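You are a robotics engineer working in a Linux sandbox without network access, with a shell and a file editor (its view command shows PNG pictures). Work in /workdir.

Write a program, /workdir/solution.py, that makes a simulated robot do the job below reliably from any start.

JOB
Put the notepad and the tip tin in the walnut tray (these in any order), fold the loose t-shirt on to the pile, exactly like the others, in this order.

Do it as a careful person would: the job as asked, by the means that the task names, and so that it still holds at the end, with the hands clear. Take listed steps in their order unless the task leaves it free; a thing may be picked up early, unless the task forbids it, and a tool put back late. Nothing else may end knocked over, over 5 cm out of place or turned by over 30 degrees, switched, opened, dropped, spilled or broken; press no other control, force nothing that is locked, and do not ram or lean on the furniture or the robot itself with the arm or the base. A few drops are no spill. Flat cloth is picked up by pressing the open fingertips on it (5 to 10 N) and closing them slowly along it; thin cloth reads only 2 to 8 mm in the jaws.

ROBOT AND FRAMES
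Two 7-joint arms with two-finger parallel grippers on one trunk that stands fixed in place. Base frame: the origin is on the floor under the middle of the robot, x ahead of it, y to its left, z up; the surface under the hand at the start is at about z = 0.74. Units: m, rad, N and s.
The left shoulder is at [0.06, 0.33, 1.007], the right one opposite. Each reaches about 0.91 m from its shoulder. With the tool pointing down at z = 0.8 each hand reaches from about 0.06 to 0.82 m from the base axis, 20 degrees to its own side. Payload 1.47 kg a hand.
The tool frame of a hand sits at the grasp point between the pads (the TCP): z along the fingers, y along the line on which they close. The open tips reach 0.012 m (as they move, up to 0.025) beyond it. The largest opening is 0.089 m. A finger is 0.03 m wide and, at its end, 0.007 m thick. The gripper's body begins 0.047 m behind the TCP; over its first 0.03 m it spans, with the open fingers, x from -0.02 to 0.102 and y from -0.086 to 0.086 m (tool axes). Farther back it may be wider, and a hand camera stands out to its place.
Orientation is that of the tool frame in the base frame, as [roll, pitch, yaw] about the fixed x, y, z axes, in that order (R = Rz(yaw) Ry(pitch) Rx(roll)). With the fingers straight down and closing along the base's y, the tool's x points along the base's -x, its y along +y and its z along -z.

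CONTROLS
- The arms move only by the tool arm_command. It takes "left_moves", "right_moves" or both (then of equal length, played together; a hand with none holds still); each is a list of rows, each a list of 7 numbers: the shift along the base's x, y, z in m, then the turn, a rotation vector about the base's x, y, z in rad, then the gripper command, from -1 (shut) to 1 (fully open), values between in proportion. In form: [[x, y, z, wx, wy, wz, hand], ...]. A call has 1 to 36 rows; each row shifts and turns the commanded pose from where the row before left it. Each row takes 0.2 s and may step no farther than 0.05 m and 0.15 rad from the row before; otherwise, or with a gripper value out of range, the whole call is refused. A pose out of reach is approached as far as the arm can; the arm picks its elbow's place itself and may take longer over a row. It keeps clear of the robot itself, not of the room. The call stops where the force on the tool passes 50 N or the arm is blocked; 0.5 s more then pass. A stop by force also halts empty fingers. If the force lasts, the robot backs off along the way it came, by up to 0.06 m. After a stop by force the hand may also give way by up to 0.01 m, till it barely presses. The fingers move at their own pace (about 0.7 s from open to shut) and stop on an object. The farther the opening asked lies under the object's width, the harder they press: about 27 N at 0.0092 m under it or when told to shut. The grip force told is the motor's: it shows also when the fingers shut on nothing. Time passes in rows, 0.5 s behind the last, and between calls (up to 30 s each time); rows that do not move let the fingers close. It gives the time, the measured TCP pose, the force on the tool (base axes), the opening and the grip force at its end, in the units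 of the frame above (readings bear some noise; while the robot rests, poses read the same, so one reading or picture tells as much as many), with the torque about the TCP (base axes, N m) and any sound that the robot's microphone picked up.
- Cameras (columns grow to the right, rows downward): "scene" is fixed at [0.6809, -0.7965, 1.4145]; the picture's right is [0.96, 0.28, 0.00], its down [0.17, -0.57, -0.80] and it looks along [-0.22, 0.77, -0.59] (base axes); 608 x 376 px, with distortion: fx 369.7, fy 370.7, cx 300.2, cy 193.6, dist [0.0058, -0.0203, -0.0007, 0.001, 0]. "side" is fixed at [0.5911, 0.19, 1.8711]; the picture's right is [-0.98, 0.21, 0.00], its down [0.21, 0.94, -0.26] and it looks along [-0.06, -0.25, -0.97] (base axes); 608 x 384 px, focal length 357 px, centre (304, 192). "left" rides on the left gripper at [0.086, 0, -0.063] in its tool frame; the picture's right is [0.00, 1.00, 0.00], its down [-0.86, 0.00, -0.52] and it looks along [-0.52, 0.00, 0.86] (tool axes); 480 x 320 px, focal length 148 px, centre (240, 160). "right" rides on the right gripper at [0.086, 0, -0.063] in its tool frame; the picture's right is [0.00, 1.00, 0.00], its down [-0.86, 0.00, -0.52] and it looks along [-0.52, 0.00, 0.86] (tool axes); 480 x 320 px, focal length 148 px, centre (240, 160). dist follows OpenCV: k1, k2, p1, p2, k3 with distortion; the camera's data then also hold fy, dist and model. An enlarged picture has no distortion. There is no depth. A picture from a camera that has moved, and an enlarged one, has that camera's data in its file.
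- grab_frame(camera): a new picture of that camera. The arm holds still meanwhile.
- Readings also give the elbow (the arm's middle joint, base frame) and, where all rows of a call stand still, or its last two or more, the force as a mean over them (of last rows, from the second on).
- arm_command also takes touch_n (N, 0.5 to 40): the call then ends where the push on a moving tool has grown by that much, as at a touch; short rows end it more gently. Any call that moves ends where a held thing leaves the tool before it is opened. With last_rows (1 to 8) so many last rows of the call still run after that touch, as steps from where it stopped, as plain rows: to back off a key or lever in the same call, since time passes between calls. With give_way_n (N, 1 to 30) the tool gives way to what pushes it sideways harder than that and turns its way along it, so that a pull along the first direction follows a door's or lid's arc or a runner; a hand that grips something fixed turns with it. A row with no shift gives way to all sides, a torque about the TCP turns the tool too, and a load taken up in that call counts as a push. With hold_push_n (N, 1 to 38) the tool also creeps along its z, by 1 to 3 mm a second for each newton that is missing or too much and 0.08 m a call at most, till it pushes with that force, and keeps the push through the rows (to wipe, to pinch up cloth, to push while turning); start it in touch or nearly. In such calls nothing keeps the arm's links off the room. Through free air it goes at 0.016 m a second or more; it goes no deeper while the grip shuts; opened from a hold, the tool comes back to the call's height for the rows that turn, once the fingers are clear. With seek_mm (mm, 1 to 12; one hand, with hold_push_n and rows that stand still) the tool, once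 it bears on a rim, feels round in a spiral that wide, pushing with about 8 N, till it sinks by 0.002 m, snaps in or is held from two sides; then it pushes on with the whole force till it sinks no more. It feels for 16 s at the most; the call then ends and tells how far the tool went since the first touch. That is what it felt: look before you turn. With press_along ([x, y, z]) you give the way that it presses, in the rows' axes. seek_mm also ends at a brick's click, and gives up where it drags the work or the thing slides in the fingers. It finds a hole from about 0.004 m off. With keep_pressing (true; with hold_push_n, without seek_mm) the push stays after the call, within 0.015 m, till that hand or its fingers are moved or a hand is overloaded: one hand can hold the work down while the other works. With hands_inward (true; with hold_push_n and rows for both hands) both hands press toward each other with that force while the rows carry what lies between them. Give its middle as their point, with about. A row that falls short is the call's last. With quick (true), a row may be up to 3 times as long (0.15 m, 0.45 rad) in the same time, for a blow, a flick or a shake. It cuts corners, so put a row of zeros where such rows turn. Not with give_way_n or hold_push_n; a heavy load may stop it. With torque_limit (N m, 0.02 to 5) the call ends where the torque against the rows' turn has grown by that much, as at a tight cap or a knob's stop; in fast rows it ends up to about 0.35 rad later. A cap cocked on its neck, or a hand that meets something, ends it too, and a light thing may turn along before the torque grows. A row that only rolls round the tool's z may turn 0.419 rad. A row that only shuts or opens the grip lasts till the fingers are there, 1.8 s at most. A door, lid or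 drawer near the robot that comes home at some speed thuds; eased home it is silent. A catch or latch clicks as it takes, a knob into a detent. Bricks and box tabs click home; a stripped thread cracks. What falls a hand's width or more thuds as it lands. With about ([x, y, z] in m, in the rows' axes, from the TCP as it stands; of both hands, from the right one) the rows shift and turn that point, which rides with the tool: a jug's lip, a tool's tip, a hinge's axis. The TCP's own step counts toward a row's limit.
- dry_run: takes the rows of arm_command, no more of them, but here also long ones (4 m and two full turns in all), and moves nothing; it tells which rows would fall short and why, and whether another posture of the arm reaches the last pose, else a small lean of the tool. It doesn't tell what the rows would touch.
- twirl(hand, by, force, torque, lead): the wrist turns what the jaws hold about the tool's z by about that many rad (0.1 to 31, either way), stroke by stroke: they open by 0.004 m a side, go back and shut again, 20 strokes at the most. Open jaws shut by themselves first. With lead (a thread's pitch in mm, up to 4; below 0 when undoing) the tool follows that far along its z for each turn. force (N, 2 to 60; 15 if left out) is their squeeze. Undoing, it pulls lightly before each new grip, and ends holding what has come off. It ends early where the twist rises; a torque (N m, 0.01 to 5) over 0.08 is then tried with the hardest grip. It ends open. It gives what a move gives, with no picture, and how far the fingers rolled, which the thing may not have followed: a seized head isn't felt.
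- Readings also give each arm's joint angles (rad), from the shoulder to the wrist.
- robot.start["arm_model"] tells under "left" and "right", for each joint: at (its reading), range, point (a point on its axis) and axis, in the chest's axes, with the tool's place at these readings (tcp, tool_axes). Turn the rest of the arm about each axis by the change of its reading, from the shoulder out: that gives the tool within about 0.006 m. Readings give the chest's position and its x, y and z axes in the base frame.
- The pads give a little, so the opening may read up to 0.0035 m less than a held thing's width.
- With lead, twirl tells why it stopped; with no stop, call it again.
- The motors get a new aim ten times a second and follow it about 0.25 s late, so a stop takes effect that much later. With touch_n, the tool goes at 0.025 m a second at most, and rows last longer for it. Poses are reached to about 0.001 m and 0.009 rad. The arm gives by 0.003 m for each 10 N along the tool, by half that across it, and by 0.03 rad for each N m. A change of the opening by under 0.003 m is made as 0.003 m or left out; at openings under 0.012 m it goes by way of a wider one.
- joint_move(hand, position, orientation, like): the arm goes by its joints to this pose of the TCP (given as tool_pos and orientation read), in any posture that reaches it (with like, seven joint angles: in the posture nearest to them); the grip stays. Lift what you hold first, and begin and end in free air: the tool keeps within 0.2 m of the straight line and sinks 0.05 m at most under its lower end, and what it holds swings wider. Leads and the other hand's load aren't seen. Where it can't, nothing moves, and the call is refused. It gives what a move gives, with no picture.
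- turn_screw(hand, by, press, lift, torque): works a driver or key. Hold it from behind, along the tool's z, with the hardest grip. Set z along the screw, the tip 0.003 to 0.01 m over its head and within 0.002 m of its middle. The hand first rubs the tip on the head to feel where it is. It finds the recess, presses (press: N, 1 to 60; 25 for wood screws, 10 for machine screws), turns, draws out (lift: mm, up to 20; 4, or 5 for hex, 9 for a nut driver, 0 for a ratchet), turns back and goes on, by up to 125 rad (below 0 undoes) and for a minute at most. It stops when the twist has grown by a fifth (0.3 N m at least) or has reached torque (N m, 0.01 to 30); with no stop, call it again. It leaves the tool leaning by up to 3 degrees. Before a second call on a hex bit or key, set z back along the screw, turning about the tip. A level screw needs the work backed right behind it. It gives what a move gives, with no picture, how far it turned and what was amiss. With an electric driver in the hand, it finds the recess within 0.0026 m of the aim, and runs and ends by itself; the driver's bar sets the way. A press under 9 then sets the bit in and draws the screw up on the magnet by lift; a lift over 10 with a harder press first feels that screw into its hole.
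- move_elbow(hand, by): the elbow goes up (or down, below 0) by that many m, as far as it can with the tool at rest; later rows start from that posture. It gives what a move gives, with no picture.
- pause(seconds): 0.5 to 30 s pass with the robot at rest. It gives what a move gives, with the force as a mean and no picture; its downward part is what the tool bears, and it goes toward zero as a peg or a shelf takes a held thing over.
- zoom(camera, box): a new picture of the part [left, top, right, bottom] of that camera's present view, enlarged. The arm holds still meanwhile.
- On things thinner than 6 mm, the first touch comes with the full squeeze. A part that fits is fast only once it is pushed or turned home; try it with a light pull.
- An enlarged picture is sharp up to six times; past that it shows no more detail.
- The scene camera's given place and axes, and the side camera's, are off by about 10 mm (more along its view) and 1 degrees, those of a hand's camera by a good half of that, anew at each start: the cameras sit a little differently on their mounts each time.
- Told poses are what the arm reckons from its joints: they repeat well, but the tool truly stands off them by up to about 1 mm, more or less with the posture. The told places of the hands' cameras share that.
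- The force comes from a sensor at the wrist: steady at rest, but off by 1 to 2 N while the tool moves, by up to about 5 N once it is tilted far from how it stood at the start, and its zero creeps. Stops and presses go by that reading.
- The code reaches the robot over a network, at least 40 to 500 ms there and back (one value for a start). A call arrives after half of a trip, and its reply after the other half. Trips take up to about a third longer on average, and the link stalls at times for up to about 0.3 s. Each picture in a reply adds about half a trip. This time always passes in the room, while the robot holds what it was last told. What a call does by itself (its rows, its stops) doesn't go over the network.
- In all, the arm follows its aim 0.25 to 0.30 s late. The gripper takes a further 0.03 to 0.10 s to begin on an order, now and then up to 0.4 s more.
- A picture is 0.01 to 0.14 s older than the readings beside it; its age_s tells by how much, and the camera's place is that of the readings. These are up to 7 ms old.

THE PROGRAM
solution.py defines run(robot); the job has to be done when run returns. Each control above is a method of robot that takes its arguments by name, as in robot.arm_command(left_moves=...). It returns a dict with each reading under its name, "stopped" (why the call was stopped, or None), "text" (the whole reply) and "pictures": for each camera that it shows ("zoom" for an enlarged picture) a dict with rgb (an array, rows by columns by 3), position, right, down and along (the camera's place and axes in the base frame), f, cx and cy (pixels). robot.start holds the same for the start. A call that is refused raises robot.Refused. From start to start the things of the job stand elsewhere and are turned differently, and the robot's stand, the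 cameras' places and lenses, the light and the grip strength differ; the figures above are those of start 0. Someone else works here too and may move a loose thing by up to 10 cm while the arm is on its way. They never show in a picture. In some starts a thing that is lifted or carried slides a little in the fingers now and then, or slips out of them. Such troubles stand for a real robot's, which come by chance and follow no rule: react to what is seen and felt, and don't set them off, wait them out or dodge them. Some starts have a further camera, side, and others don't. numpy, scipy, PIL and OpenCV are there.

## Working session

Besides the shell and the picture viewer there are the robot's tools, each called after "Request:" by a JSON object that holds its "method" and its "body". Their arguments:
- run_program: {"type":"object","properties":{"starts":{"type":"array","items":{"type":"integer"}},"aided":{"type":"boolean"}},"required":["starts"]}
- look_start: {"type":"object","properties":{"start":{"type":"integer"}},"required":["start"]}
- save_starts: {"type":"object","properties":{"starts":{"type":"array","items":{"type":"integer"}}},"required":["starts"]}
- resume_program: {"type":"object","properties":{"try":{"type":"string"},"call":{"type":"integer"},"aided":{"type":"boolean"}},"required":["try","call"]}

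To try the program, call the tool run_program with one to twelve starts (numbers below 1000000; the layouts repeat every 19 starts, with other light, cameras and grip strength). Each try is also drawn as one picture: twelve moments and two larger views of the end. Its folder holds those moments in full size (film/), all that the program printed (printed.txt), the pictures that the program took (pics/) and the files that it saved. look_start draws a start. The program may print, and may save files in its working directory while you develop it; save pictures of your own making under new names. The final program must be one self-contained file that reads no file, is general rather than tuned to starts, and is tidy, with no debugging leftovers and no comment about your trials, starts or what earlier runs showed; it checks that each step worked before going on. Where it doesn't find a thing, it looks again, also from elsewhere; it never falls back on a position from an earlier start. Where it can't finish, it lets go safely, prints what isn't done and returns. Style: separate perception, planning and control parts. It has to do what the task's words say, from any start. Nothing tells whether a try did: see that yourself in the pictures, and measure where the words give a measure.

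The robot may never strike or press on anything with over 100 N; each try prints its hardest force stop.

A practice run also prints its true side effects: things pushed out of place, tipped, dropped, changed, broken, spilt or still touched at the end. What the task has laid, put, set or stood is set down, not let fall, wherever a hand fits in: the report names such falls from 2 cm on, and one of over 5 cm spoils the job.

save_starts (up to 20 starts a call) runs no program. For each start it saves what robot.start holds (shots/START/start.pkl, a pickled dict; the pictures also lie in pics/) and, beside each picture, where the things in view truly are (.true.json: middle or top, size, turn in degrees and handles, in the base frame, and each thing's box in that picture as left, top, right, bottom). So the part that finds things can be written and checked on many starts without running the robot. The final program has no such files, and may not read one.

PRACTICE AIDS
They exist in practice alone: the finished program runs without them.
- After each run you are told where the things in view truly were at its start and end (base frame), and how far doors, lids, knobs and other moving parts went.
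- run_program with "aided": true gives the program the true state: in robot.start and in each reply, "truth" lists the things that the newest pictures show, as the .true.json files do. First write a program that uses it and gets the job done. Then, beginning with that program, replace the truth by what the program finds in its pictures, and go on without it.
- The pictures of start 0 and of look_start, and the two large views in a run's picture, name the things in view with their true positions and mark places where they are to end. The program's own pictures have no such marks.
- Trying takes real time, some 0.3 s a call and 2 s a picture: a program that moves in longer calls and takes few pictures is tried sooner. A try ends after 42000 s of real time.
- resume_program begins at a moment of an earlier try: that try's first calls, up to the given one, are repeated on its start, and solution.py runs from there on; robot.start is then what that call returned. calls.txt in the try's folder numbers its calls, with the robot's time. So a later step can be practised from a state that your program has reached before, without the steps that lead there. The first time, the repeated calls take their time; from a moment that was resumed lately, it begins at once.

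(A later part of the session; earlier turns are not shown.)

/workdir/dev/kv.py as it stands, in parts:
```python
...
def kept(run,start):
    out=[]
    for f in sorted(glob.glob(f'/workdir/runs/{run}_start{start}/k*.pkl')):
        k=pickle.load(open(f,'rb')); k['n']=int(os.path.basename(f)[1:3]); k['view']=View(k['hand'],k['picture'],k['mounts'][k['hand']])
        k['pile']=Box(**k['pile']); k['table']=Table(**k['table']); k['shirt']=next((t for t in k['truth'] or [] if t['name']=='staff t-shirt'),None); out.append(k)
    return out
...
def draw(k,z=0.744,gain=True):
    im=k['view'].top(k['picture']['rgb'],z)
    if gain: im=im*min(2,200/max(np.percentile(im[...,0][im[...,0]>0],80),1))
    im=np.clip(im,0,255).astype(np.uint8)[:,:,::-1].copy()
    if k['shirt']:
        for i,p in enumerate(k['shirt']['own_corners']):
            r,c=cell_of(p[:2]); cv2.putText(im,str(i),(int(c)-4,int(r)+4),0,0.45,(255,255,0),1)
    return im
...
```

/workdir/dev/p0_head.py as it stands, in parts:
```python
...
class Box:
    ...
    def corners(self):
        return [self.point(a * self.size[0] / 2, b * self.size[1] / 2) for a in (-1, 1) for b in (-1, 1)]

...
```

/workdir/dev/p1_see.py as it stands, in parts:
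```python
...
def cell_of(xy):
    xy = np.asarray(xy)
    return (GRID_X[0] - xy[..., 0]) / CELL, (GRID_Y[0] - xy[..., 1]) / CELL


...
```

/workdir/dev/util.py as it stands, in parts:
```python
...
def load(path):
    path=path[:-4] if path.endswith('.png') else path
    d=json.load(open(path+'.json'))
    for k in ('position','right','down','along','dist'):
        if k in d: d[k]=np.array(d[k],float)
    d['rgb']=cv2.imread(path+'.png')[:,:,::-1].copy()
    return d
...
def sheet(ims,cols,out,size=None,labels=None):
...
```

```bash
cd /workdir; ls runs | tail -12; for s in 0 1 3 5 7 8 10 14 17 18; do echo "== $s"; grep -v '^ ' runs/014_start$s/log.txt | tail -1 | cut -c1-60; done; ls runs/014_start0
```

```text
013_start6
013_start8
014_start0
014_start1
014_start10
014_start14
014_start17
014_start18
014_start3
014_start5
014_start7
014_start8
== 0
139 [3395s t=266.2]  | [0.46, 0.344, 1.258] w0.0887 f[0.1, 0
== 1
116 [2809s t=215.8]  | [0.714, 0.589, 0.899] w0.0597 f[0.1, 
== 3
124 [3093s t=231.1]  left hand out of reach, approached as f
== 5
124 [3146s t=248.2]  | [0.482, 0.485, 0.892] w0.0605 f[0.1, 
== 7
152 [4267s t=371.3]  | [0.511, 0.319, 1.257] w0.0883 f[-0.1,
== 8
124 [3123s t=242.1]  left hand out of reach, approached as f
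== 10
139 [3530s t=287.7]  | [0.462, 0.211, 1.258] w0.0887 f[0.1, 
== 14
126 [2814s t=225.8]  | [0.672, 0.801, 0.922] w0.0605 f[0.3, 
== 17
125 [2804s t=213.8]  | [0.586, 0.812, 0.926] w0.0595 f[0.1, 
== 18
133 [3210s t=278.4]  | [0.513, 0.288, 1.257] w0.0888 f[0.5, 
calls.txt
film
film.png
k01_see.pkl
k02_see.pkl
k03_line.pkl
k04_diag.pkl
k05_line.pkl
k06_diag.pkl
k07_see.pkl
k08_see.pkl
k09_see.pkl
k10_before.pkl
k11_see.pkl
k12_after.pkl
log.txt
pics
printed.txt
solution.py
```

```bash
cd /workdir; C=6 python3 dev/kv.py 014 see,after 0 10 18 7 3 8 5
```

```text
(no output)
```

View /workdir/tmp/a.png

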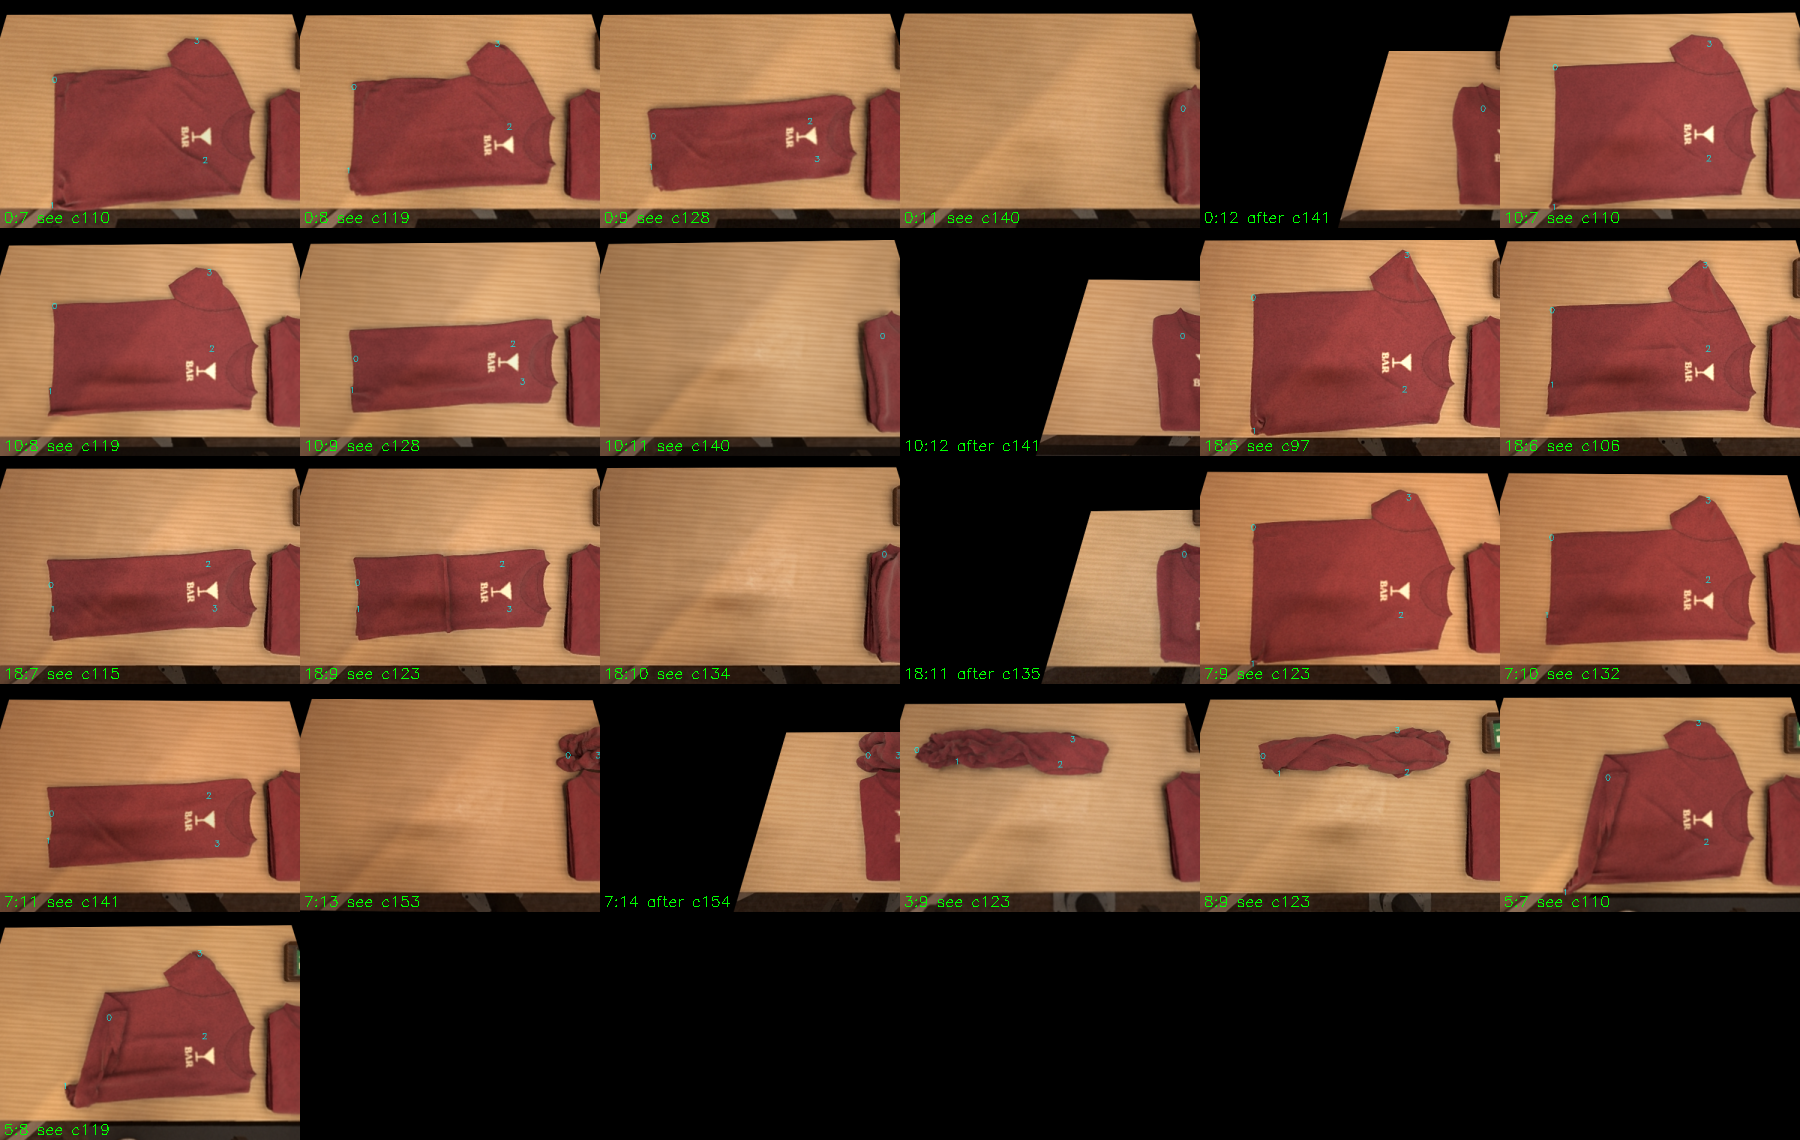

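```bash
cd /workdir; for s in 3 8; do echo "== $s"; grep -n 'shoulder' runs/014_start$s/log.txt | tail -3 | cut -c1-200; tail -24 runs/014_start$s/log.txt | cut -c1-230; done; echo == 7; tail -28 runs/014_start7/log.txt | cut -c1-260
```

```text
== 3
88:    left at 0.2606 0.6106 shoulder 0.6 True
103:    left at 0.2620 0.6152 shoulder 1.0 True
104:    shoulder Stance(xy=([0.519, 0.212]), yaw=0.8759, lean=0.0182)
    KEEP 7 line call 105 {'name': 'staff t-shirt', 'centre': [0.59, 0.301, 0.779], 'corners': [[0.733, 0.033, 0.749], [0.575, 0.643, 0.959], [0.575, 0.643, 0.959], [0.544, -0.004, 0.756]], 'top_z': 0.977, 'own_corners': [[0.534, 0
106 [2236s t=182.1]  | [0.574, 0.624, 0.98] w0.0032 f[-0.1, -0.6, -0.5] | [0.615, -0.008, 0.819] w0.0549 f[0.4, -0.1, 0.0]
107 [2279s t=183.9]  | [0.574, 0.624, 0.98] w0.0032 f[-0.1, -0.5, -0.5] | [0.613, -0.008, 0.766] w0.0549 f[0.4, -0.1, 0.5]
108 [2364s t=187.3]  | [0.574, 0.624, 0.98] w0.0032 f[-0.1, -0.7, -0.5] | [0.615, -0.006, 0.768] w0.0040 f[-0.3, -0.2, 7.9]
109 [2435s t=190.3]  | [0.454, 0.632, 1.249] w0.0032 f[-0.3, -0.9, -0.8] | [0.452, -0.037, 1.244] w0.0040 f[0.2, 0.3, -0.6]
110 [2490s t=193.1] touch | [0.454, 0.672, 1.248] w0.0032 f[-0.5, -2.0, -1.2] | [0.452, -0.078, 1.244] w0.0040 f[0.1, 1.8, -0.6]
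    diagonal 0.7351 -0.0658 0.8139
111 [2553s t=196.3]  | [0.814, 0.67, 0.802] w0.0032 f[-0.7, -1.3, 0.5] | [0.813, -0.065, 0.8] w0.0040 f[-0.1, 1.1, 0.7]
112 [2600s t=199.1]  | [0.814, 0.67, 0.799] w0.0032 f[-0.7, -0.6, -0.7] | [0.793, -0.073, 0.893] w0.0595 f[0.1, -0.1, 0.0]
113 [2638s t=200.7]  | [0.814, 0.67, 0.799] w0.0032 f[-0.7, -0.7, -0.8] | [0.517, 0.114, 1.158] w0.0888 f[-0.5, -0.7, -0.5]
    KEEP 8 diag call 114 {'name': 'staff t-shirt', 'centre': [0.714, 0.276, 0.748], 'corners': [[0.873, -0.054, 0.755], [0.831, 0.69, 0.776], [0.458, 0.396, 0.75], [0.56, 0.069, 0.749]], 'top_z': 0.795, 'own_corners': [[0.507, 0.4
    left at 0.2620 0.6152 shoulder 1.0 True
    shoulder Stance(xy=([0.519, 0.212]), yaw=0.8759, lean=0.0182)
115 [2686s t=203.2]  | [0.813, 0.67, 0.799] w0.0032 f[-0.9, -0.6, -0.8] | [0.518, 0.213, 0.822] w0.0400 f[0.2, -0.3, -0.1]
116 [2720s t=205.1]  | [0.813, 0.67, 0.799] w0.0032 f[-0.9, -0.5, -0.6] | [0.52, 0.212, 0.768] w0.0400 f[0.2, -0.2, 0.5]
117 [2884s t=212.9]  | [0.813, 0.67, 0.799] w0.0032 f[-0.9, -0.5, -0.7] | [0.523, 0.212, 0.767] w0.0048 f[1.6, -1.1, 7.1]
118 [2953s t=216.1]  | [0.624, 0.507, 1.35] w0.0032 f[-0.8, -0.7, -1.6] | [0.622, 0.005, 1.293] w0.0044 f[-0.1, 0.3, -0.7]
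119 [2999s t=218.9] touch | [0.624, 0.553, 1.353] w0.0032 f[-0.8, -2.4, -1.7] | [0.621, -0.041, 1.288] w0.0044 f[0.0, 2.0, -0.3]
    side 0.5853 0.8564 0.4439
120 [3051s t=222.3]  left hand out of reach, approached as far as the arm can: row 11 (row 11: the arm is stretched; short by 0.021 m and 0.14 rad) | [0.824, 0.587, 1.343] w0.0032 f[0.0, 0.0, -1.8] | [0.846, 0.004, 1.289] w0.0040 
121 [3088s t=225.1]  | [0.783, 0.574, 1.366] w0.0400 f[-0.1, 0.8, -1.6] | [0.8, -0.017, 1.34] w0.0400 f[-0.1, -0.1, 0.1]
122 [3090s t=228.3]  | [0.606, 0.283, 1.258] w0.0888 f[-1.6, -0.2, -0.2] | [0.552, -0.257, 1.158] w0.0888 f[0.5, -0.6, 0.0]
    KEEP 9 see call 123 {'name': 'staff t-shirt', 'centre': [0.849, 0.359, 0.761], 'corners': [[0.864, 0.706, 0.743], [0.839, 0.716, 0.744], [0.779, 0.097, 0.755], [0.873, 0.087, 0.759]], 'top_z': 0.821, 'own_corners': [[0.852, 0.
124 [3093s t=231.1]  left hand out of reach, approached as far as the arm can: row 4 (row 4: the arm is stretched; short by 0.004 m and 0.0 rad) | [0.602, 0.284, 1.288] w0.0601 f[-0.8, 0.9, -0.3] | [0.548, -0.255, 1.191] w0.0595 f
== 8
88:    left at 0.2655 0.6051 shoulder 0.64 True
103:    left at 0.2615 0.6085 shoulder 1.0 True
104:    shoulder Stance(xy=([0.458, 0.35 ]), yaw=0.7484, lean=0.3744)
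    KEEP 7 line call 105 {'name': 'staff t-shirt', 'centre': [0.591, 0.368, 0.779], 'corners': [[0.689, 0.05, 0.751], [0.576, 0.705, 0.97], [0.575, 0.705, 0.957], [0.523, 0.069, 0.752]], 'top_z': 0.972, 'own_corners': [[0.621, 0.3
106 [2233s t=191.7]  | [0.576, 0.688, 0.98] w0.0032 f[-0.1, -0.4, -0.3] | [0.654, 0.058, 0.817] w0.0548 f[-0.4, 0.4, 0.3]
107 [2265s t=193.0]  | [0.576, 0.688, 0.98] w0.0032 f[-0.1, -0.6, -0.4] | [0.654, 0.058, 0.767] w0.0548 f[-0.3, 0.0, 0.4]
108 [2487s t=201.0]  | [0.576, 0.688, 0.98] w0.0032 f[-0.2, -0.5, -0.4] | [0.656, 0.059, 0.768] w0.0060 f[1.1, 0.6, 6.3]
109 [2539s t=203.3]  | [0.456, 0.697, 1.25] w0.0032 f[-0.1, 0.5, 0.6] | [0.453, 0.028, 1.242] w0.0052 f[0.0, 0.9, -2.0]
110 [2606s t=206.7] touch | [0.456, 0.75, 1.251] w0.0032 f[-0.2, -0.9, 0.8] | [0.454, -0.028, 1.241] w0.0052 f[-0.6, 2.5, -0.6]
    diagonal 0.7629 -0.0020 0.8041
111 [2693s t=210.7]  | [0.804, 0.762, 0.799] w0.0032 f[-0.4, 1.2, 2.5] | [0.803, -0.002, 0.798] w0.0048 f[-0.7, 2.1, -0.1]
112 [2754s t=213.6]  | [0.804, 0.761, 0.799] w0.0032 f[-0.1, 2.1, 2.9] | [0.781, -0.014, 0.89] w0.0604 f[-0.6, 0.8, 0.3]
113 [2793s t=215.5]  | [0.804, 0.761, 0.799] w0.0032 f[-0.4, 2.2, 3.0] | [0.514, 0.144, 1.162] w0.0888 f[-1.0, 0.0, 0.1]
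    KEEP 8 diag call 114 {'name': 'staff t-shirt', 'centre': [0.703, 0.383, 0.747], 'corners': [[0.872, 0.022, 0.764], [0.828, 0.784, 0.783], [0.43, 0.541, 0.744], [0.584, 0.095, 0.743]], 'top_z': 0.801, 'own_corners': [[0.556, 0.
    left at 0.2615 0.6085 shoulder 1.0 True
    shoulder Stance(xy=([0.458, 0.35 ]), yaw=0.7484, lean=0.3744)
115 [2829s t=217.4]  | [0.804, 0.762, 0.799] w0.0032 f[-0.3, 2.2, 2.8] | [0.457, 0.352, 0.828] w0.0400 f[-1.1, 1.2, 1.9]
116 [2848s t=218.6]  | [0.804, 0.761, 0.798] w0.0032 f[-0.2, 2.3, 2.8] | [0.459, 0.347, 0.77] w0.0400 f[0.6, 1.1, 4.4]
117 [2904s t=221.5]  | [0.804, 0.761, 0.799] w0.0032 f[-0.3, 2.1, 2.7] | [0.462, 0.349, 0.77] w0.0032 f[0.8, -0.5, 7.4]
118 [2972s t=225.2]  | [0.626, 0.565, 1.35] w0.0032 f[-0.2, 1.5, 1.2] | [0.624, 0.068, 1.293] w0.0032 f[-0.4, 1.6, -0.5]
119 [3014s t=228.1] touch | [0.626, 0.609, 1.356] w0.0032 f[-0.3, 0.4, 0.7] | [0.624, 0.024, 1.288] w0.0032 f[-0.6, 3.3, -0.3]
    side 0.5765 0.8265 0.4459
120 [3087s t=233.0]  left hand out of reach, approached as far as the arm can: row 10 (row 10: the arm is stretched; short by 0.015 m and 0.122 rad) | [0.8, 0.642, 1.34] w0.0032 f[-0.2, 2.0, 3.4] | [0.816, 0.067, 1.29] w0.0032 f[1
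121 [3118s t=236.0]  | [0.762, 0.624, 1.364] w0.0404 f[-0.2, 2.8, 3.9] | [0.771, 0.043, 1.339] w0.0400 f[0.5, 2.7, 0.9]
122 [3120s t=239.1]  | [0.608, 0.35, 1.258] w0.0884 f[0.1, 0.0, -0.2] | [0.552, -0.169, 1.158] w0.0884 f[-0.2, 0.1, -0.1]
    KEEP 9 see call 123 {'name': 'staff t-shirt', 'centre': [0.843, 0.31, 0.764], 'corners': [[0.887, 0.017, 0.748], [0.864, 0.645, 0.747], [0.793, 0.631, 0.758], [0.809, 0.052, 0.775]], 'top_z': 0.809, 'own_corners': [[0.836, 0.6
124 [3123s t=242.1]  left hand out of reach, approached as far as the arm can: row 5 (row 5: the arm is stretched; short by 0.032 m and 0.0 rad) | [0.603, 0.348, 1.289] w0.0596 f[0.0, -0.2, 0.1] | [0.544, -0.17, 1.224] w0.0596 f[-
== 7
    near fold [0.123 0.121]
    tuck -0.1402 -0.1314 {'left': Stance(xy=([0.603, 0.626]), yaw=1.6061, lean=0.0), 'right': Stance(xy=([0.633, 0.02 ]), yaw=1.6061, lean=0.0)}
133 [3548s t=313.5]  | [0.602, 0.624, 0.82] w0.0400 f[0.0, -0.2, -0.3] | [0.633, 0.021, 0.819] w0.0403 f[0.0, -0.3, 0.1]
134 [3559s t=315.7]  | [0.603, 0.625, 0.769] w0.0400 f[0.1, 0.0, 0.1] | [0.632, 0.02, 0.77] w0.0403 f[0.4, -0.5, 0.2]
135 [3676s t=324.1]  | [0.604, 0.625, 0.768] w0.0035 f[0.8, -0.1, 6.6] | [0.634, 0.021, 0.768] w0.0067 f[0.0, -0.5, 8.0]
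136 [3708s t=325.9]  | [0.602, 0.625, 0.792] w0.0035 f[-0.1, -0.3, -0.4] | [0.632, 0.02, 0.791] w0.0032 f[0.1, 0.2, -0.4]
137 [3748s t=328.2] touch | [0.602, 0.639, 0.792] w0.0035 f[0.0, -1.1, -0.3] | [0.633, 0.005, 0.791] w0.0032 f[0.0, 0.9, -0.3]
    extra 0.0222
138 [3835s t=333.6]  | [0.617, 0.638, 0.784] w0.0035 f[-0.3, -1.2, -0.4] | [0.648, 0.01, 0.783] w0.0032 f[0.0, 0.4, -0.3]
139 [3865s t=337.0]  | [0.617, 0.637, 0.883] w0.0397 f[-0.1, 0.0, -0.1] | [0.648, 0.01, 0.882] w0.0400 f[0.2, -0.6, 0.2]
140 [3866s t=339.0]  | [0.511, 0.323, 1.257] w0.0890 f[-0.1, 1.1, -0.3] | [0.454, -0.205, 1.156] w0.0883 f[0.1, 0.2, -0.4]
    KEEP 11 see call 141 {'name': 'staff t-shirt', 'centre': [0.519, 0.29, 0.746], 'corners': [[0.658, -0.001, 0.755], [0.634, 0.653, 0.745], [0.368, 0.647, 0.742], [0.403, -0.008, 0.741]], 'top_z': 0.764, 'own_corners': [[0.544, 0.646, 0.742], [0.456, 0.657, 
    KEEP 12 before call 142 {'name': 'staff t-shirt', 'centre': [0.519, 0.29, 0.746], 'corners': [[0.658, -0.001, 0.755], [0.634, 0.653, 0.745], [0.368, 0.647, 0.742], [0.403, -0.008, 0.741]], 'top_z': 0.764, 'own_corners': [[0.544, 0.646, 0.742], [0.456, 0.65
    strip Box(centre=([0.501, 0.645]), size=(0.68, 0.278), yaw=1.6203) 0.3173 collar -0.0041 [[0.13  0.126 0.126 0.126 0.128 0.13  0.132 0.132] [0.131 0.127 0.123 0.127 0.129 0.131 0.131 0.133]]
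    cross 0.0 {'left': Stance(xy=([0.61 , 0.333]), yaw=0.0495, lean=0.0), 'right': Stance(xy=([0.426, 0.324]), yaw=0.0495, lean=0.3356)}
143 [3870s t=343.0]  | [0.61, 0.33, 0.823] w0.0499 f[0.2, -0.5, 0.2] | [0.424, 0.326, 0.832] w0.0496 f[-0.5, 0.8, 2.6]
144 [3875s t=344.4]  | [0.61, 0.335, 0.771] w0.0499 f[0.1, -0.4, 0.3] | [0.428, 0.322, 0.771] w0.0496 f[-0.5, 1.0, 4.9]
145 [4024s t=352.6]  | [0.612, 0.335, 0.77] w0.0083 f[0.3, 0.4, 7.7] | [0.43, 0.322, 0.773] w0.0070 f[-0.3, -1.0, 7.9]
146 [4066s t=354.6]  | [0.611, 0.335, 0.786] w0.0080 f[0.0, -0.1, -0.3] | [0.428, 0.321, 0.789] w0.0067 f[0.0, -0.2, 0.4]
147 [4130s t=358.4]  | [0.597, 0.246, 1.19] w0.0077 f[-0.3, -0.3, -1.0] | [0.439, 0.151, 1.19] w0.0067 f[0.4, 0.4, -0.8]
148 [4157s t=360.0] touch | [0.602, 0.249, 1.189] w0.0077 f[-1.2, -0.8, -1.0] | [0.434, 0.148, 1.19] w0.0067 f[1.5, 0.5, -0.8]
    gap 0.1888 0.21
149 [4221s t=363.8]  left hand out of reach, approached as far as the arm can: row 13 (row 13: joint 1 at its end (1 is at the shoulder); short by 0.021 m and 0.052 rad) | [0.716, -0.086, 1.182] w0.0064 f[0.3, -3.1, -1.1] | [0.738, -0.29, 1.18] w0.0067 f[-0.7,
150 [4237s t=365.0]  left hand out of reach, approached as far as the arm can: row 1 (row 1: joint 1 at its end (1 is at the shoulder); short by 0.023 m and 0.052 rad) | [0.715, -0.086, 1.177] w0.0064 f[-0.2, -2.8, -1.3] | [0.724, -0.291, 1.156] w0.0067 f[-0.7
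151 [4265s t=368.2]  left hand out of reach, approached as far as the arm can: row 6 (row 6: joint 1 at its end (1 is at the shoulder); short by 0.02 m and 0.0 rad) right hand out of reach, approached as far as the arm can: row 6 (row 6: the arm is stretched; 
152 [4267s t=371.3]  | [0.511, 0.319, 1.257] w0.0883 f[-0.1, 0.5, 0.0] | [0.455, -0.207, 1.157] w0.0890 f[-0.4, -0.1, 0.3]
    KEEP 13 see call 153 {'name': 'staff t-shirt', 'centre': [0.739, -0.223, 0.788], 'corners': [[0.798, -0.057, 0.744], [0.704, -0.045, 0.745], [0.676, -0.352, 0.746], [0.782, -0.357, 0.758]], 'top_z': 0.891, 'own_corners': [[0.739, -0.079, 0.747], [0.699, -0
    KEEP 14 after call 154 {'name': 'staff t-shirt', 'centre': [0.739, -0.223, 0.788], 'corners': [[0.798, -0.057, 0.744], [0.704, -0.045, 0.745], [0.676, -0.352, 0.746], [0.782, -0.357, 0.758]], 'top_z': 0.891, 'own_corners': [[0.739, -0.079, 0.747], [0.699, 
```

```bash
cd /workdir; python3 - <<'E'
import sys; sys.path.insert(0,'dev')
from util import *
import glob
for s in (0,): print(sorted(glob.glob(f'runs/014_start{s}/film/*')))
exec(open('dev/kv.py').read().split("if __name__")[0])
ims=[];labs=[]
for s in (0,10,18):
    for k in kept('014',s):
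        if k['tag'] in ('before','after'):
            im=draw(k,0.785 if k['tag']=='after' else 0.775); r,c=map(int,cell_of(k['pile'].centre))
            pts=np.array([np.array(cell_of(p))[::-1] for p in np.array(k['pile'].corners())[[0,1,3,2]]]).astype(np.int32)
            cv2.polylines(im,[pts],True,(0,255,0),1)
            ims.append(cv2.resize(im[r-150:r+150,c-150:c+150],None,fx=2,fy=2,interpolation=cv2.INTER_CUBIC)); labs.append(f"{s} {k['tag']}")
ims=ims[0::2]+ims[1::2]; labs=labs[0::2]+labs[1::2]
sheet(ims,3,'tmp/a.png',size=(500,500),labels=labs)
E
```

```text
['runs/014_start0/film/00_0s.png', 'runs/014_start0/film/01_18s.png', 'runs/014_start0/film/02_36s.png', 'runs/014_start0/film/03_58s.png', 'runs/014_start0/film/04_75s.png', 'runs/014_start0/film/05_92s.png', 'runs/014_start0/film/06_114s.png', 'runs/014_start0/film/07_138s.png', 'runs/014_start0/film/08_166s.png', 'runs/014_start0/film/09_201s.png', 'runs/014_start0/film/10_237s.png', 'runs/014_start0/film/11_267s.png']
```

View /workdir/tmp/a.png

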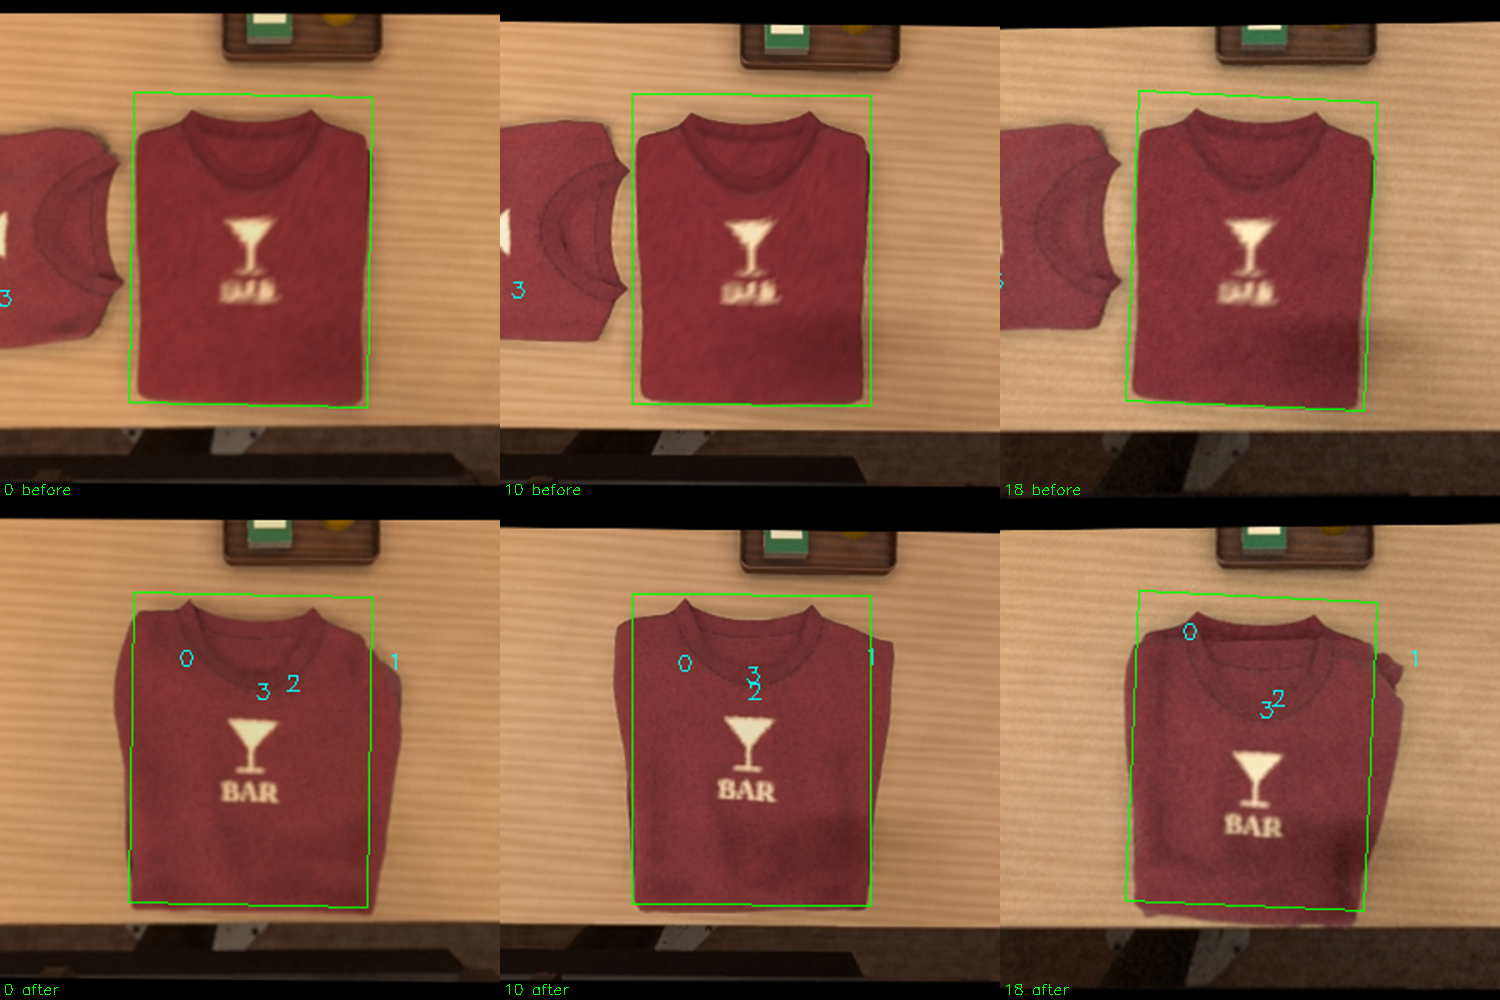

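```bash
cd /workdir; C=6 python3 dev/kv.py 014 line,diag 1 14 17 5 0 18; cat dev/e10.py | tail -40; grep -n "dry_run" -r dev/*.py | head -5; grep -h -i "dry" runs/*/printed.txt | head -5 | cut -c1-400
```

```text
        az, lean = reach_lean('right', [*goal, 0.77], 0.025)
        b.move({'right': [([*c, 0.88], aim(a, lean, a), opening(w + 0.02))]}, step=0.12, turn=0.4)
        b.move({'right': [([*c, zg],)]})
        b.move({'right': [(None, None, opening(w - 0.006))]})
        zt = zg - zb + 0.744
        b.move({'right': [([*c, 0.86],), ([*goal, 0.86], aim(0, lean, 0)), ([*goal, zt + 0.008],)]})
        b.move({'right': [([*goal, zt - 0.006],)]}, touch_n=3, step=0.004)
        b.move({'right': [(None, None, opening(w + 0.012))]})
        b.move({'right': [([*goal, 0.87],)]})
    b.look('right')

def run(robot):
    b = Bot(robot)
    things(b)
    A = {'left': (0.585, 0.347), 'right': (0.395, 0.347)}
    b.move({'left': [([*A['left'], 0.86], aim(0), opening(0.05))], 'right': [cpose('right', [*A['right'], 0.86], 0.02, yaw=0.35) + (opening(0.05),)]}, step=0.12, turn=0.4)
    b.move({'left': [([*A['left'], 0.772],)], 'right': [cpose('right', [*A['right'], 0.774], 0.015, yaw=0.35)]})
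    log(b.rot('right')[:, 2])
    pinch(b, {'left': 0.05, 'right': 0.05}, 8)
    W = 0.19
    def both(x, y, z, a):
        d = W / 2 * np.array([np.cos(a), np.sin(a)])
        return {'left': cpose('left', [x + d[0], y + d[1], z], yaw=a), 'right': cpose('right', [x - d[0], y - d[1], z], yaw=0.35 + a * 0.78)}
    def go(pts, **kw):
        P = [both(*p) for p in pts]
        b.move({h: [p[h] for p in P] for h in HANDS}, **kw)
    go([(0.49, 0.347, 0.85, 0), (0.49, 0.30, 1.05, 0.1), (0.50, 0.22, 1.19, 0.5)])
    W = stretch(b, 0.04) - 0.003
    b.look('scene', [150, 0, 450, 200]); b.shirt()
    a = np.pi / 2 + 0.05; c = np.array([0.515, -0.204]); e = np.array([np.cos(0.05), np.sin(0.05)])
    at = lambda s, z: (*(c + e * s), z, a)
    go([(0.58, 0.0, 1.19, a), at(0.21, 1.18)], rest=2)
    b.look('scene'); b.shirt()
    go([at(0.185, 1.13), at(-0.11, 0.86), at(-0.165, 0.83)])
    b.look('scene')
    release(b, HANDS, 0.04)
    b.move({'left': [([0.4, 0.35, 1.2], aim(0, 0.3), 1)], 'right': [([0.42, -0.2, 1.2], aim(0, 0.5), 1)]}, step=0.14, turn=0.4)
    b.look('right', [100, 20, 380, 207]); b.shirt()
    b.move({'right': [([0.3, -0.35, 1.3], aim(0, 0.5), 1)]}, step=0.14, turn=0.4)
    b.look('scene', [190, 190, 410, 340])
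dry 163.78875541687012
```

View /workdir/tmp/a.png

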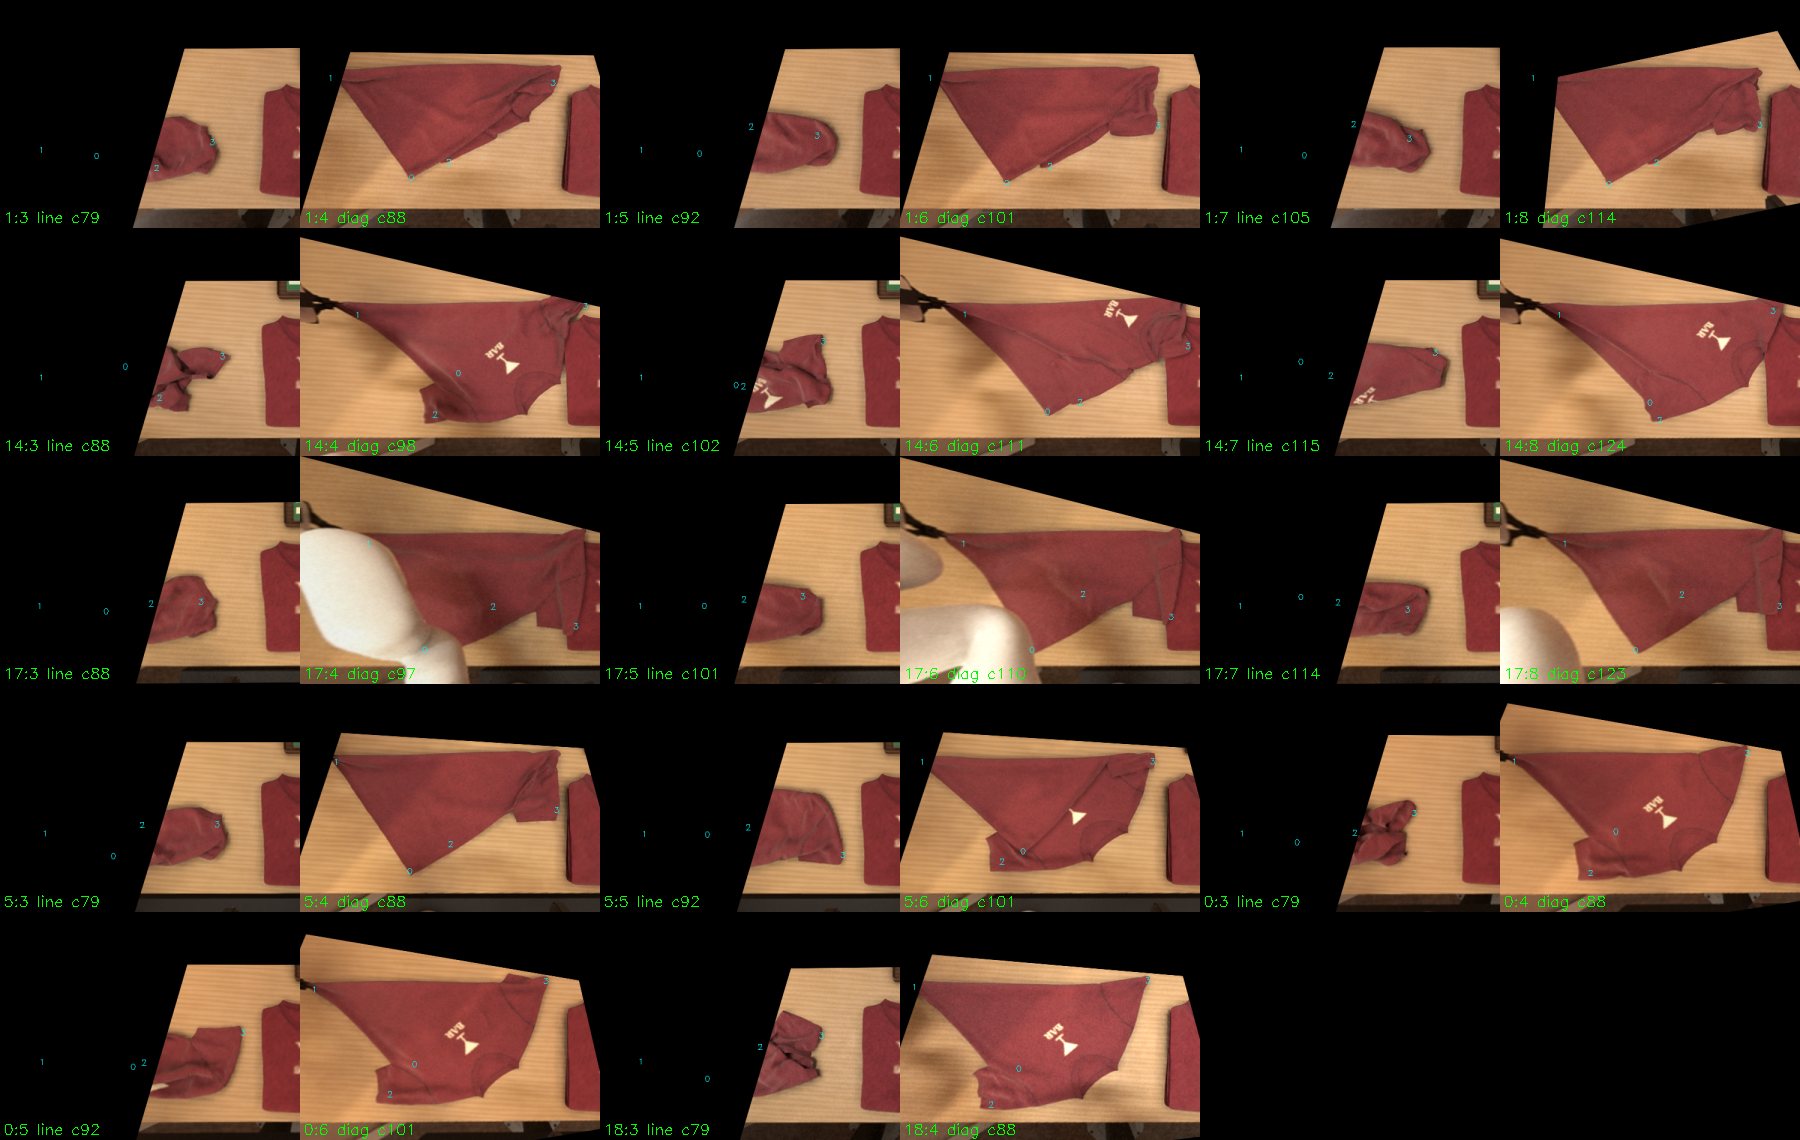

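```bash
cd /workdir; ls -d runs/01[0-2]*; ls runs/012*/pics | tail -8; tail -5 runs/012*/printed.txt | cut -c1-700; python3 - <<'E'
import sys,glob; sys.path.insert(0,'dev')
from util import *
f=sorted(glob.glob('runs/012*/pics/*.png'))[-5:]
sheet(f+[glob.glob('runs/014_start10/film/11*')[0]],3,'tmp/a.png',size=(600,400))
E
grep -h "KEEP.*after" runs/014_start{0,10,18}/log.txt | cut -c1-900; python3 -c "
import pickle
k=pickle.load(open('runs/014_start10/k12_after.pkl','rb'))
for t in k['truth']: print(t)
"
```

```text
runs/010_start7
runs/011_start7
runs/012_start7
116_scene.json
116_scene.png
118_scene.json
118_scene.png
122_zoom.json
122_zoom.png
124_zoom.json
124_zoom.png
    KEEP 12 after call 141 {'name': 'staff t-shirt', 'centre': [0.435, -0.181, 0.791], 'corners': [[0.607, -0.042, 0.805], [0.279, -0.035, 0.796], [0.269, -0.313, 0.795], [0.548, -0.363, 0.76]], 'top_z': 0.818, 'own_corners': [[0.566, -0.098, 0.785], [0.56, -0.349, 0.76], [0.535, -0.227, 0.787], [0.524, -0.191, 0.787]], 'lies_open': 0.32, 'neck': [0.612, -0.173, 0.781]}
    KEEP 12 after call 141 {'name': 'staff t-shirt', 'centre': [0.444, -0.306, 0.79], 'corners': [[0.594, -0.473, 0.795], [0.608, -0.146, 0.79], [0.274, -0.182, 0.799], [0.283, -0.443, 0.805]], 'top_z': 0.815, 'own_corners': [[0.57, -0.226, 0.792], [0.578, -0.45, 0.779], [0.535, -0.31, 0.788], [0.555, -0.309, 0.792]], 'lies_open': 0.31, 'neck': [0.622, -0.301, 0.781]}
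    KEEP 11 after call 135 {'name': 'staff t-shirt', 'centre': [0.474, -0.243, 0.79], 'corners': [[0.643, -0.113, 0.795], [0.317, -0.114, 0.797], [0.308, -0.351, 0.802], [0.619, -0.432, 0.747]], 'top_z': 0.832, 'own_corners': [[0.65, -0.162, 0.785], [0.619, -0.432, 0.747], [0.571, -0.268, 0.79], [0.556, -0.255, 0.796]], 'lies_open': 0.29, 'neck': [0.628, -0.241, 0.786]}
{'name': 'notepad', 'centre': [0.761, -0.349, 0.752], 'size': [0.055, 0.09, 0.016], 'yaw': -90.0, 'tilt': 0, 'foot_top_z': [0.744, 0.76]}
{'name': 'walnut tray', 'top': [0.76, -0.39, 0.744], 'size': [0.192, 0.122], 'yaw': -90.0}
{'name': 'tip tin', 'centre': [0.767, -0.44, 0.762], 'size': [0.05, 0.05, 0.036], 'yaw': -91.0, 'tilt': 0, 'foot_top_z': [0.744, 0.78]}
{'name': 'staff t-shirt', 'centre': [0.444, -0.306, 0.79], 'corners': [[0.594, -0.473, 0.795], [0.608, -0.146, 0.79], [0.274, -0.182, 0.799], [0.283, -0.443, 0.805]], 'top_z': 0.815, 'own_corners': [[0.57, -0.226, 0.792], [0.578, -0.45, 0.779], [0.535, -0.31, 0.788], [0.555, -0.309, 0.792]], 'lies_open': 0.31, 'neck': [0.622, -0.301, 0.781]}
{'name': 'folded red t-shirt', 'centre': [0.457, -0.308, 0.769], 'size': [0.286, 0.372, 0.02], 'yaw': -89.0, 'tilt': 0, 'foot_top_z': [0.76, 0.779]}
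{'name': 'folded red t-shirt', 'centre': [0.463, -0.316, 0.749], 'size': [0.286, 0.372, 0.02], 'yaw': -92.0, 'tilt': 0, 'foot_top_z': [0.736, 0.762]}
```

View /workdir/tmp/a.png

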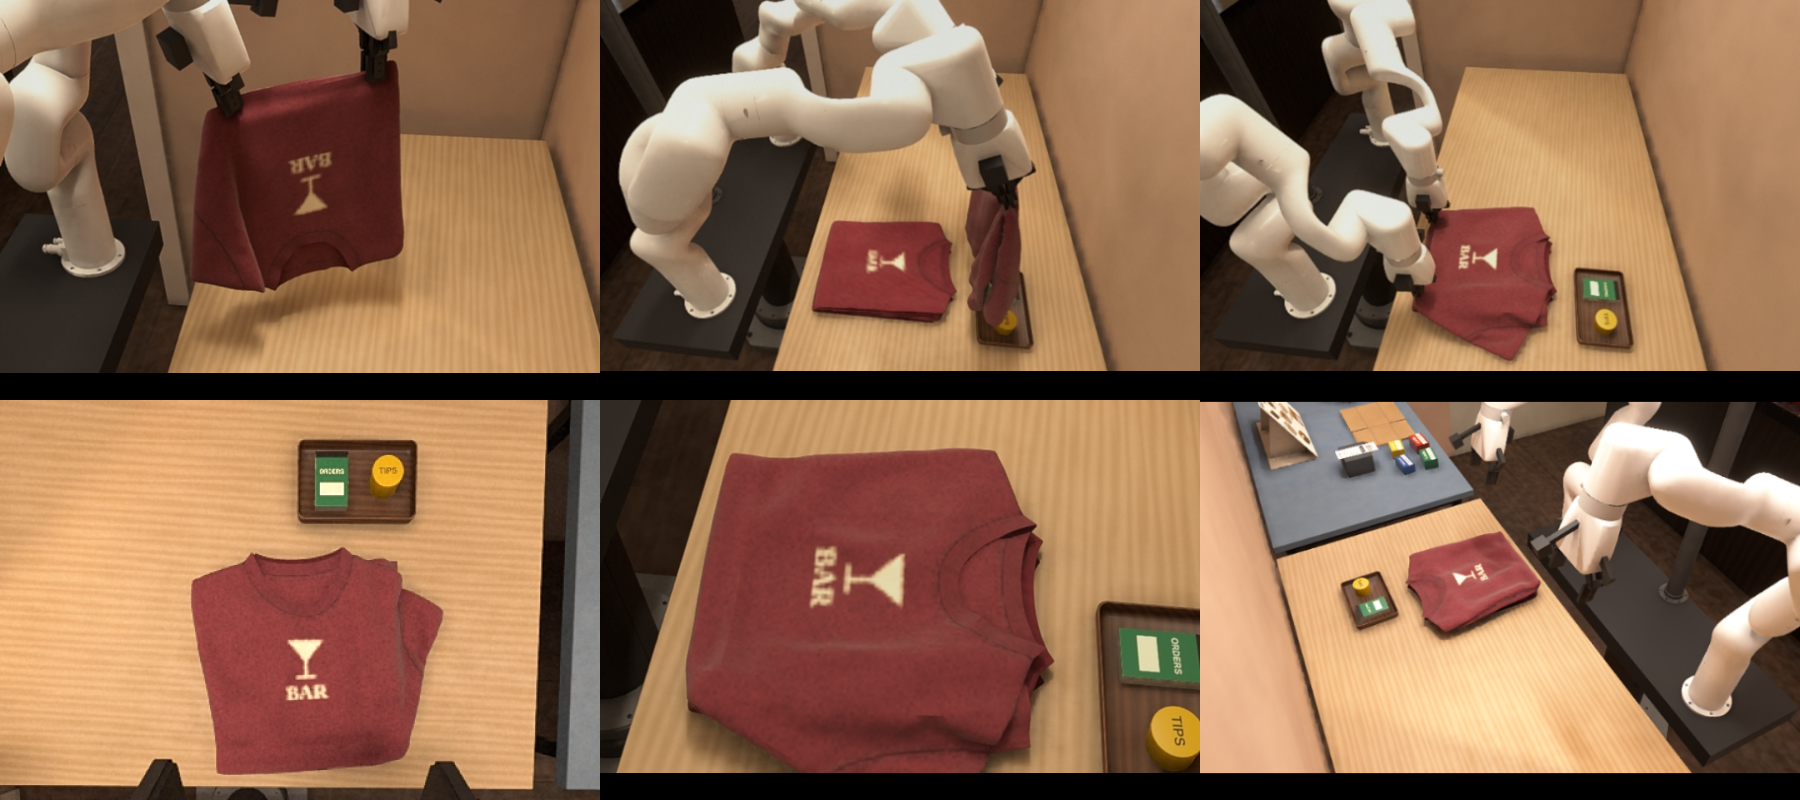

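```bash
cd /workdir; for s in 0 3 7 8 10 14 18 1 5 17; do echo "== $s $(grep -h 'tip Stance' runs/014_start$s/log.txt)  $(grep -h 'diagonal' runs/014_start$s/log.txt | awk '{printf "%s ",$2}')"; done; C=5 python3 dev/kv.py 014 x 0:2 3:2 7:2 8:2 10:2 14:2 18:2 1:2 5:2 17:2
cat > tmp/dry.py <<'E'
def run(robot):
    print(robot.start['arm_model']['left'].keys() if hasattr(robot.start['arm_model']['left'],'keys') else robot.start['arm_model']['left'])
    print([j['range'] for j in robot.start['arm_model']['left']['joints']] if 'joints' in robot.start['arm_model']['left'] else '')
    for rows in ([[0.05,0,0,0,0,0,1]]*2, [[0.1,0,0,0,0,0,1]]*6):
        r=robot.dry_run(left_moves=rows,right_moves=rows)
        print({k:v for k,v in r.items() if k!='pictures'})
E
cp tmp/dry.py solution.py
```

```text
== 0     tip Stance(xy=([0.465, 0.468]), yaw=1.4220, lean=0.0)  0.7780 0.7779 
== 3     tip Stance(xy=([0.603, 0.406]), yaw=1.0997, lean=0.0)  0.7671 0.7828 0.7351 
== 7     tip Stance(xy=([0.458, 0.389]), yaw=1.0523, lean=0.0)  0.7882 0.7835 0.7743 
== 8     tip Stance(xy=([0.584, 0.563]), yaw=1.2689, lean=0.0)  0.7558 0.7677 0.7629 
== 10     tip Stance(xy=([0.454, 0.228]), yaw=1.1261, lean=0.0)  0.7907 0.7548 
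== 14     tip Stance(xy=([0.504, 0.716]), yaw=1.1492, lean=0.0)  0.7511 0.7288 0.7459 
== 18     tip Stance(xy=([0.538, 0.408]), yaw=1.2657, lean=0.0)  0.7830 
== 1     tip Stance(xy=([0.531, 0.307]), yaw=1.3033, lean=0.0)  0.7404 0.7406 0.7301 
== 5     tip Stance(xy=([0.499, 0.446]), yaw=0.7006, lean=0.0)  0.7167 0.7622 
== 17     tip Stance(xy=([0.435, 0.715]), yaw=0.8431, lean=0.0)  0.7076 0.7241 0.7202 
```

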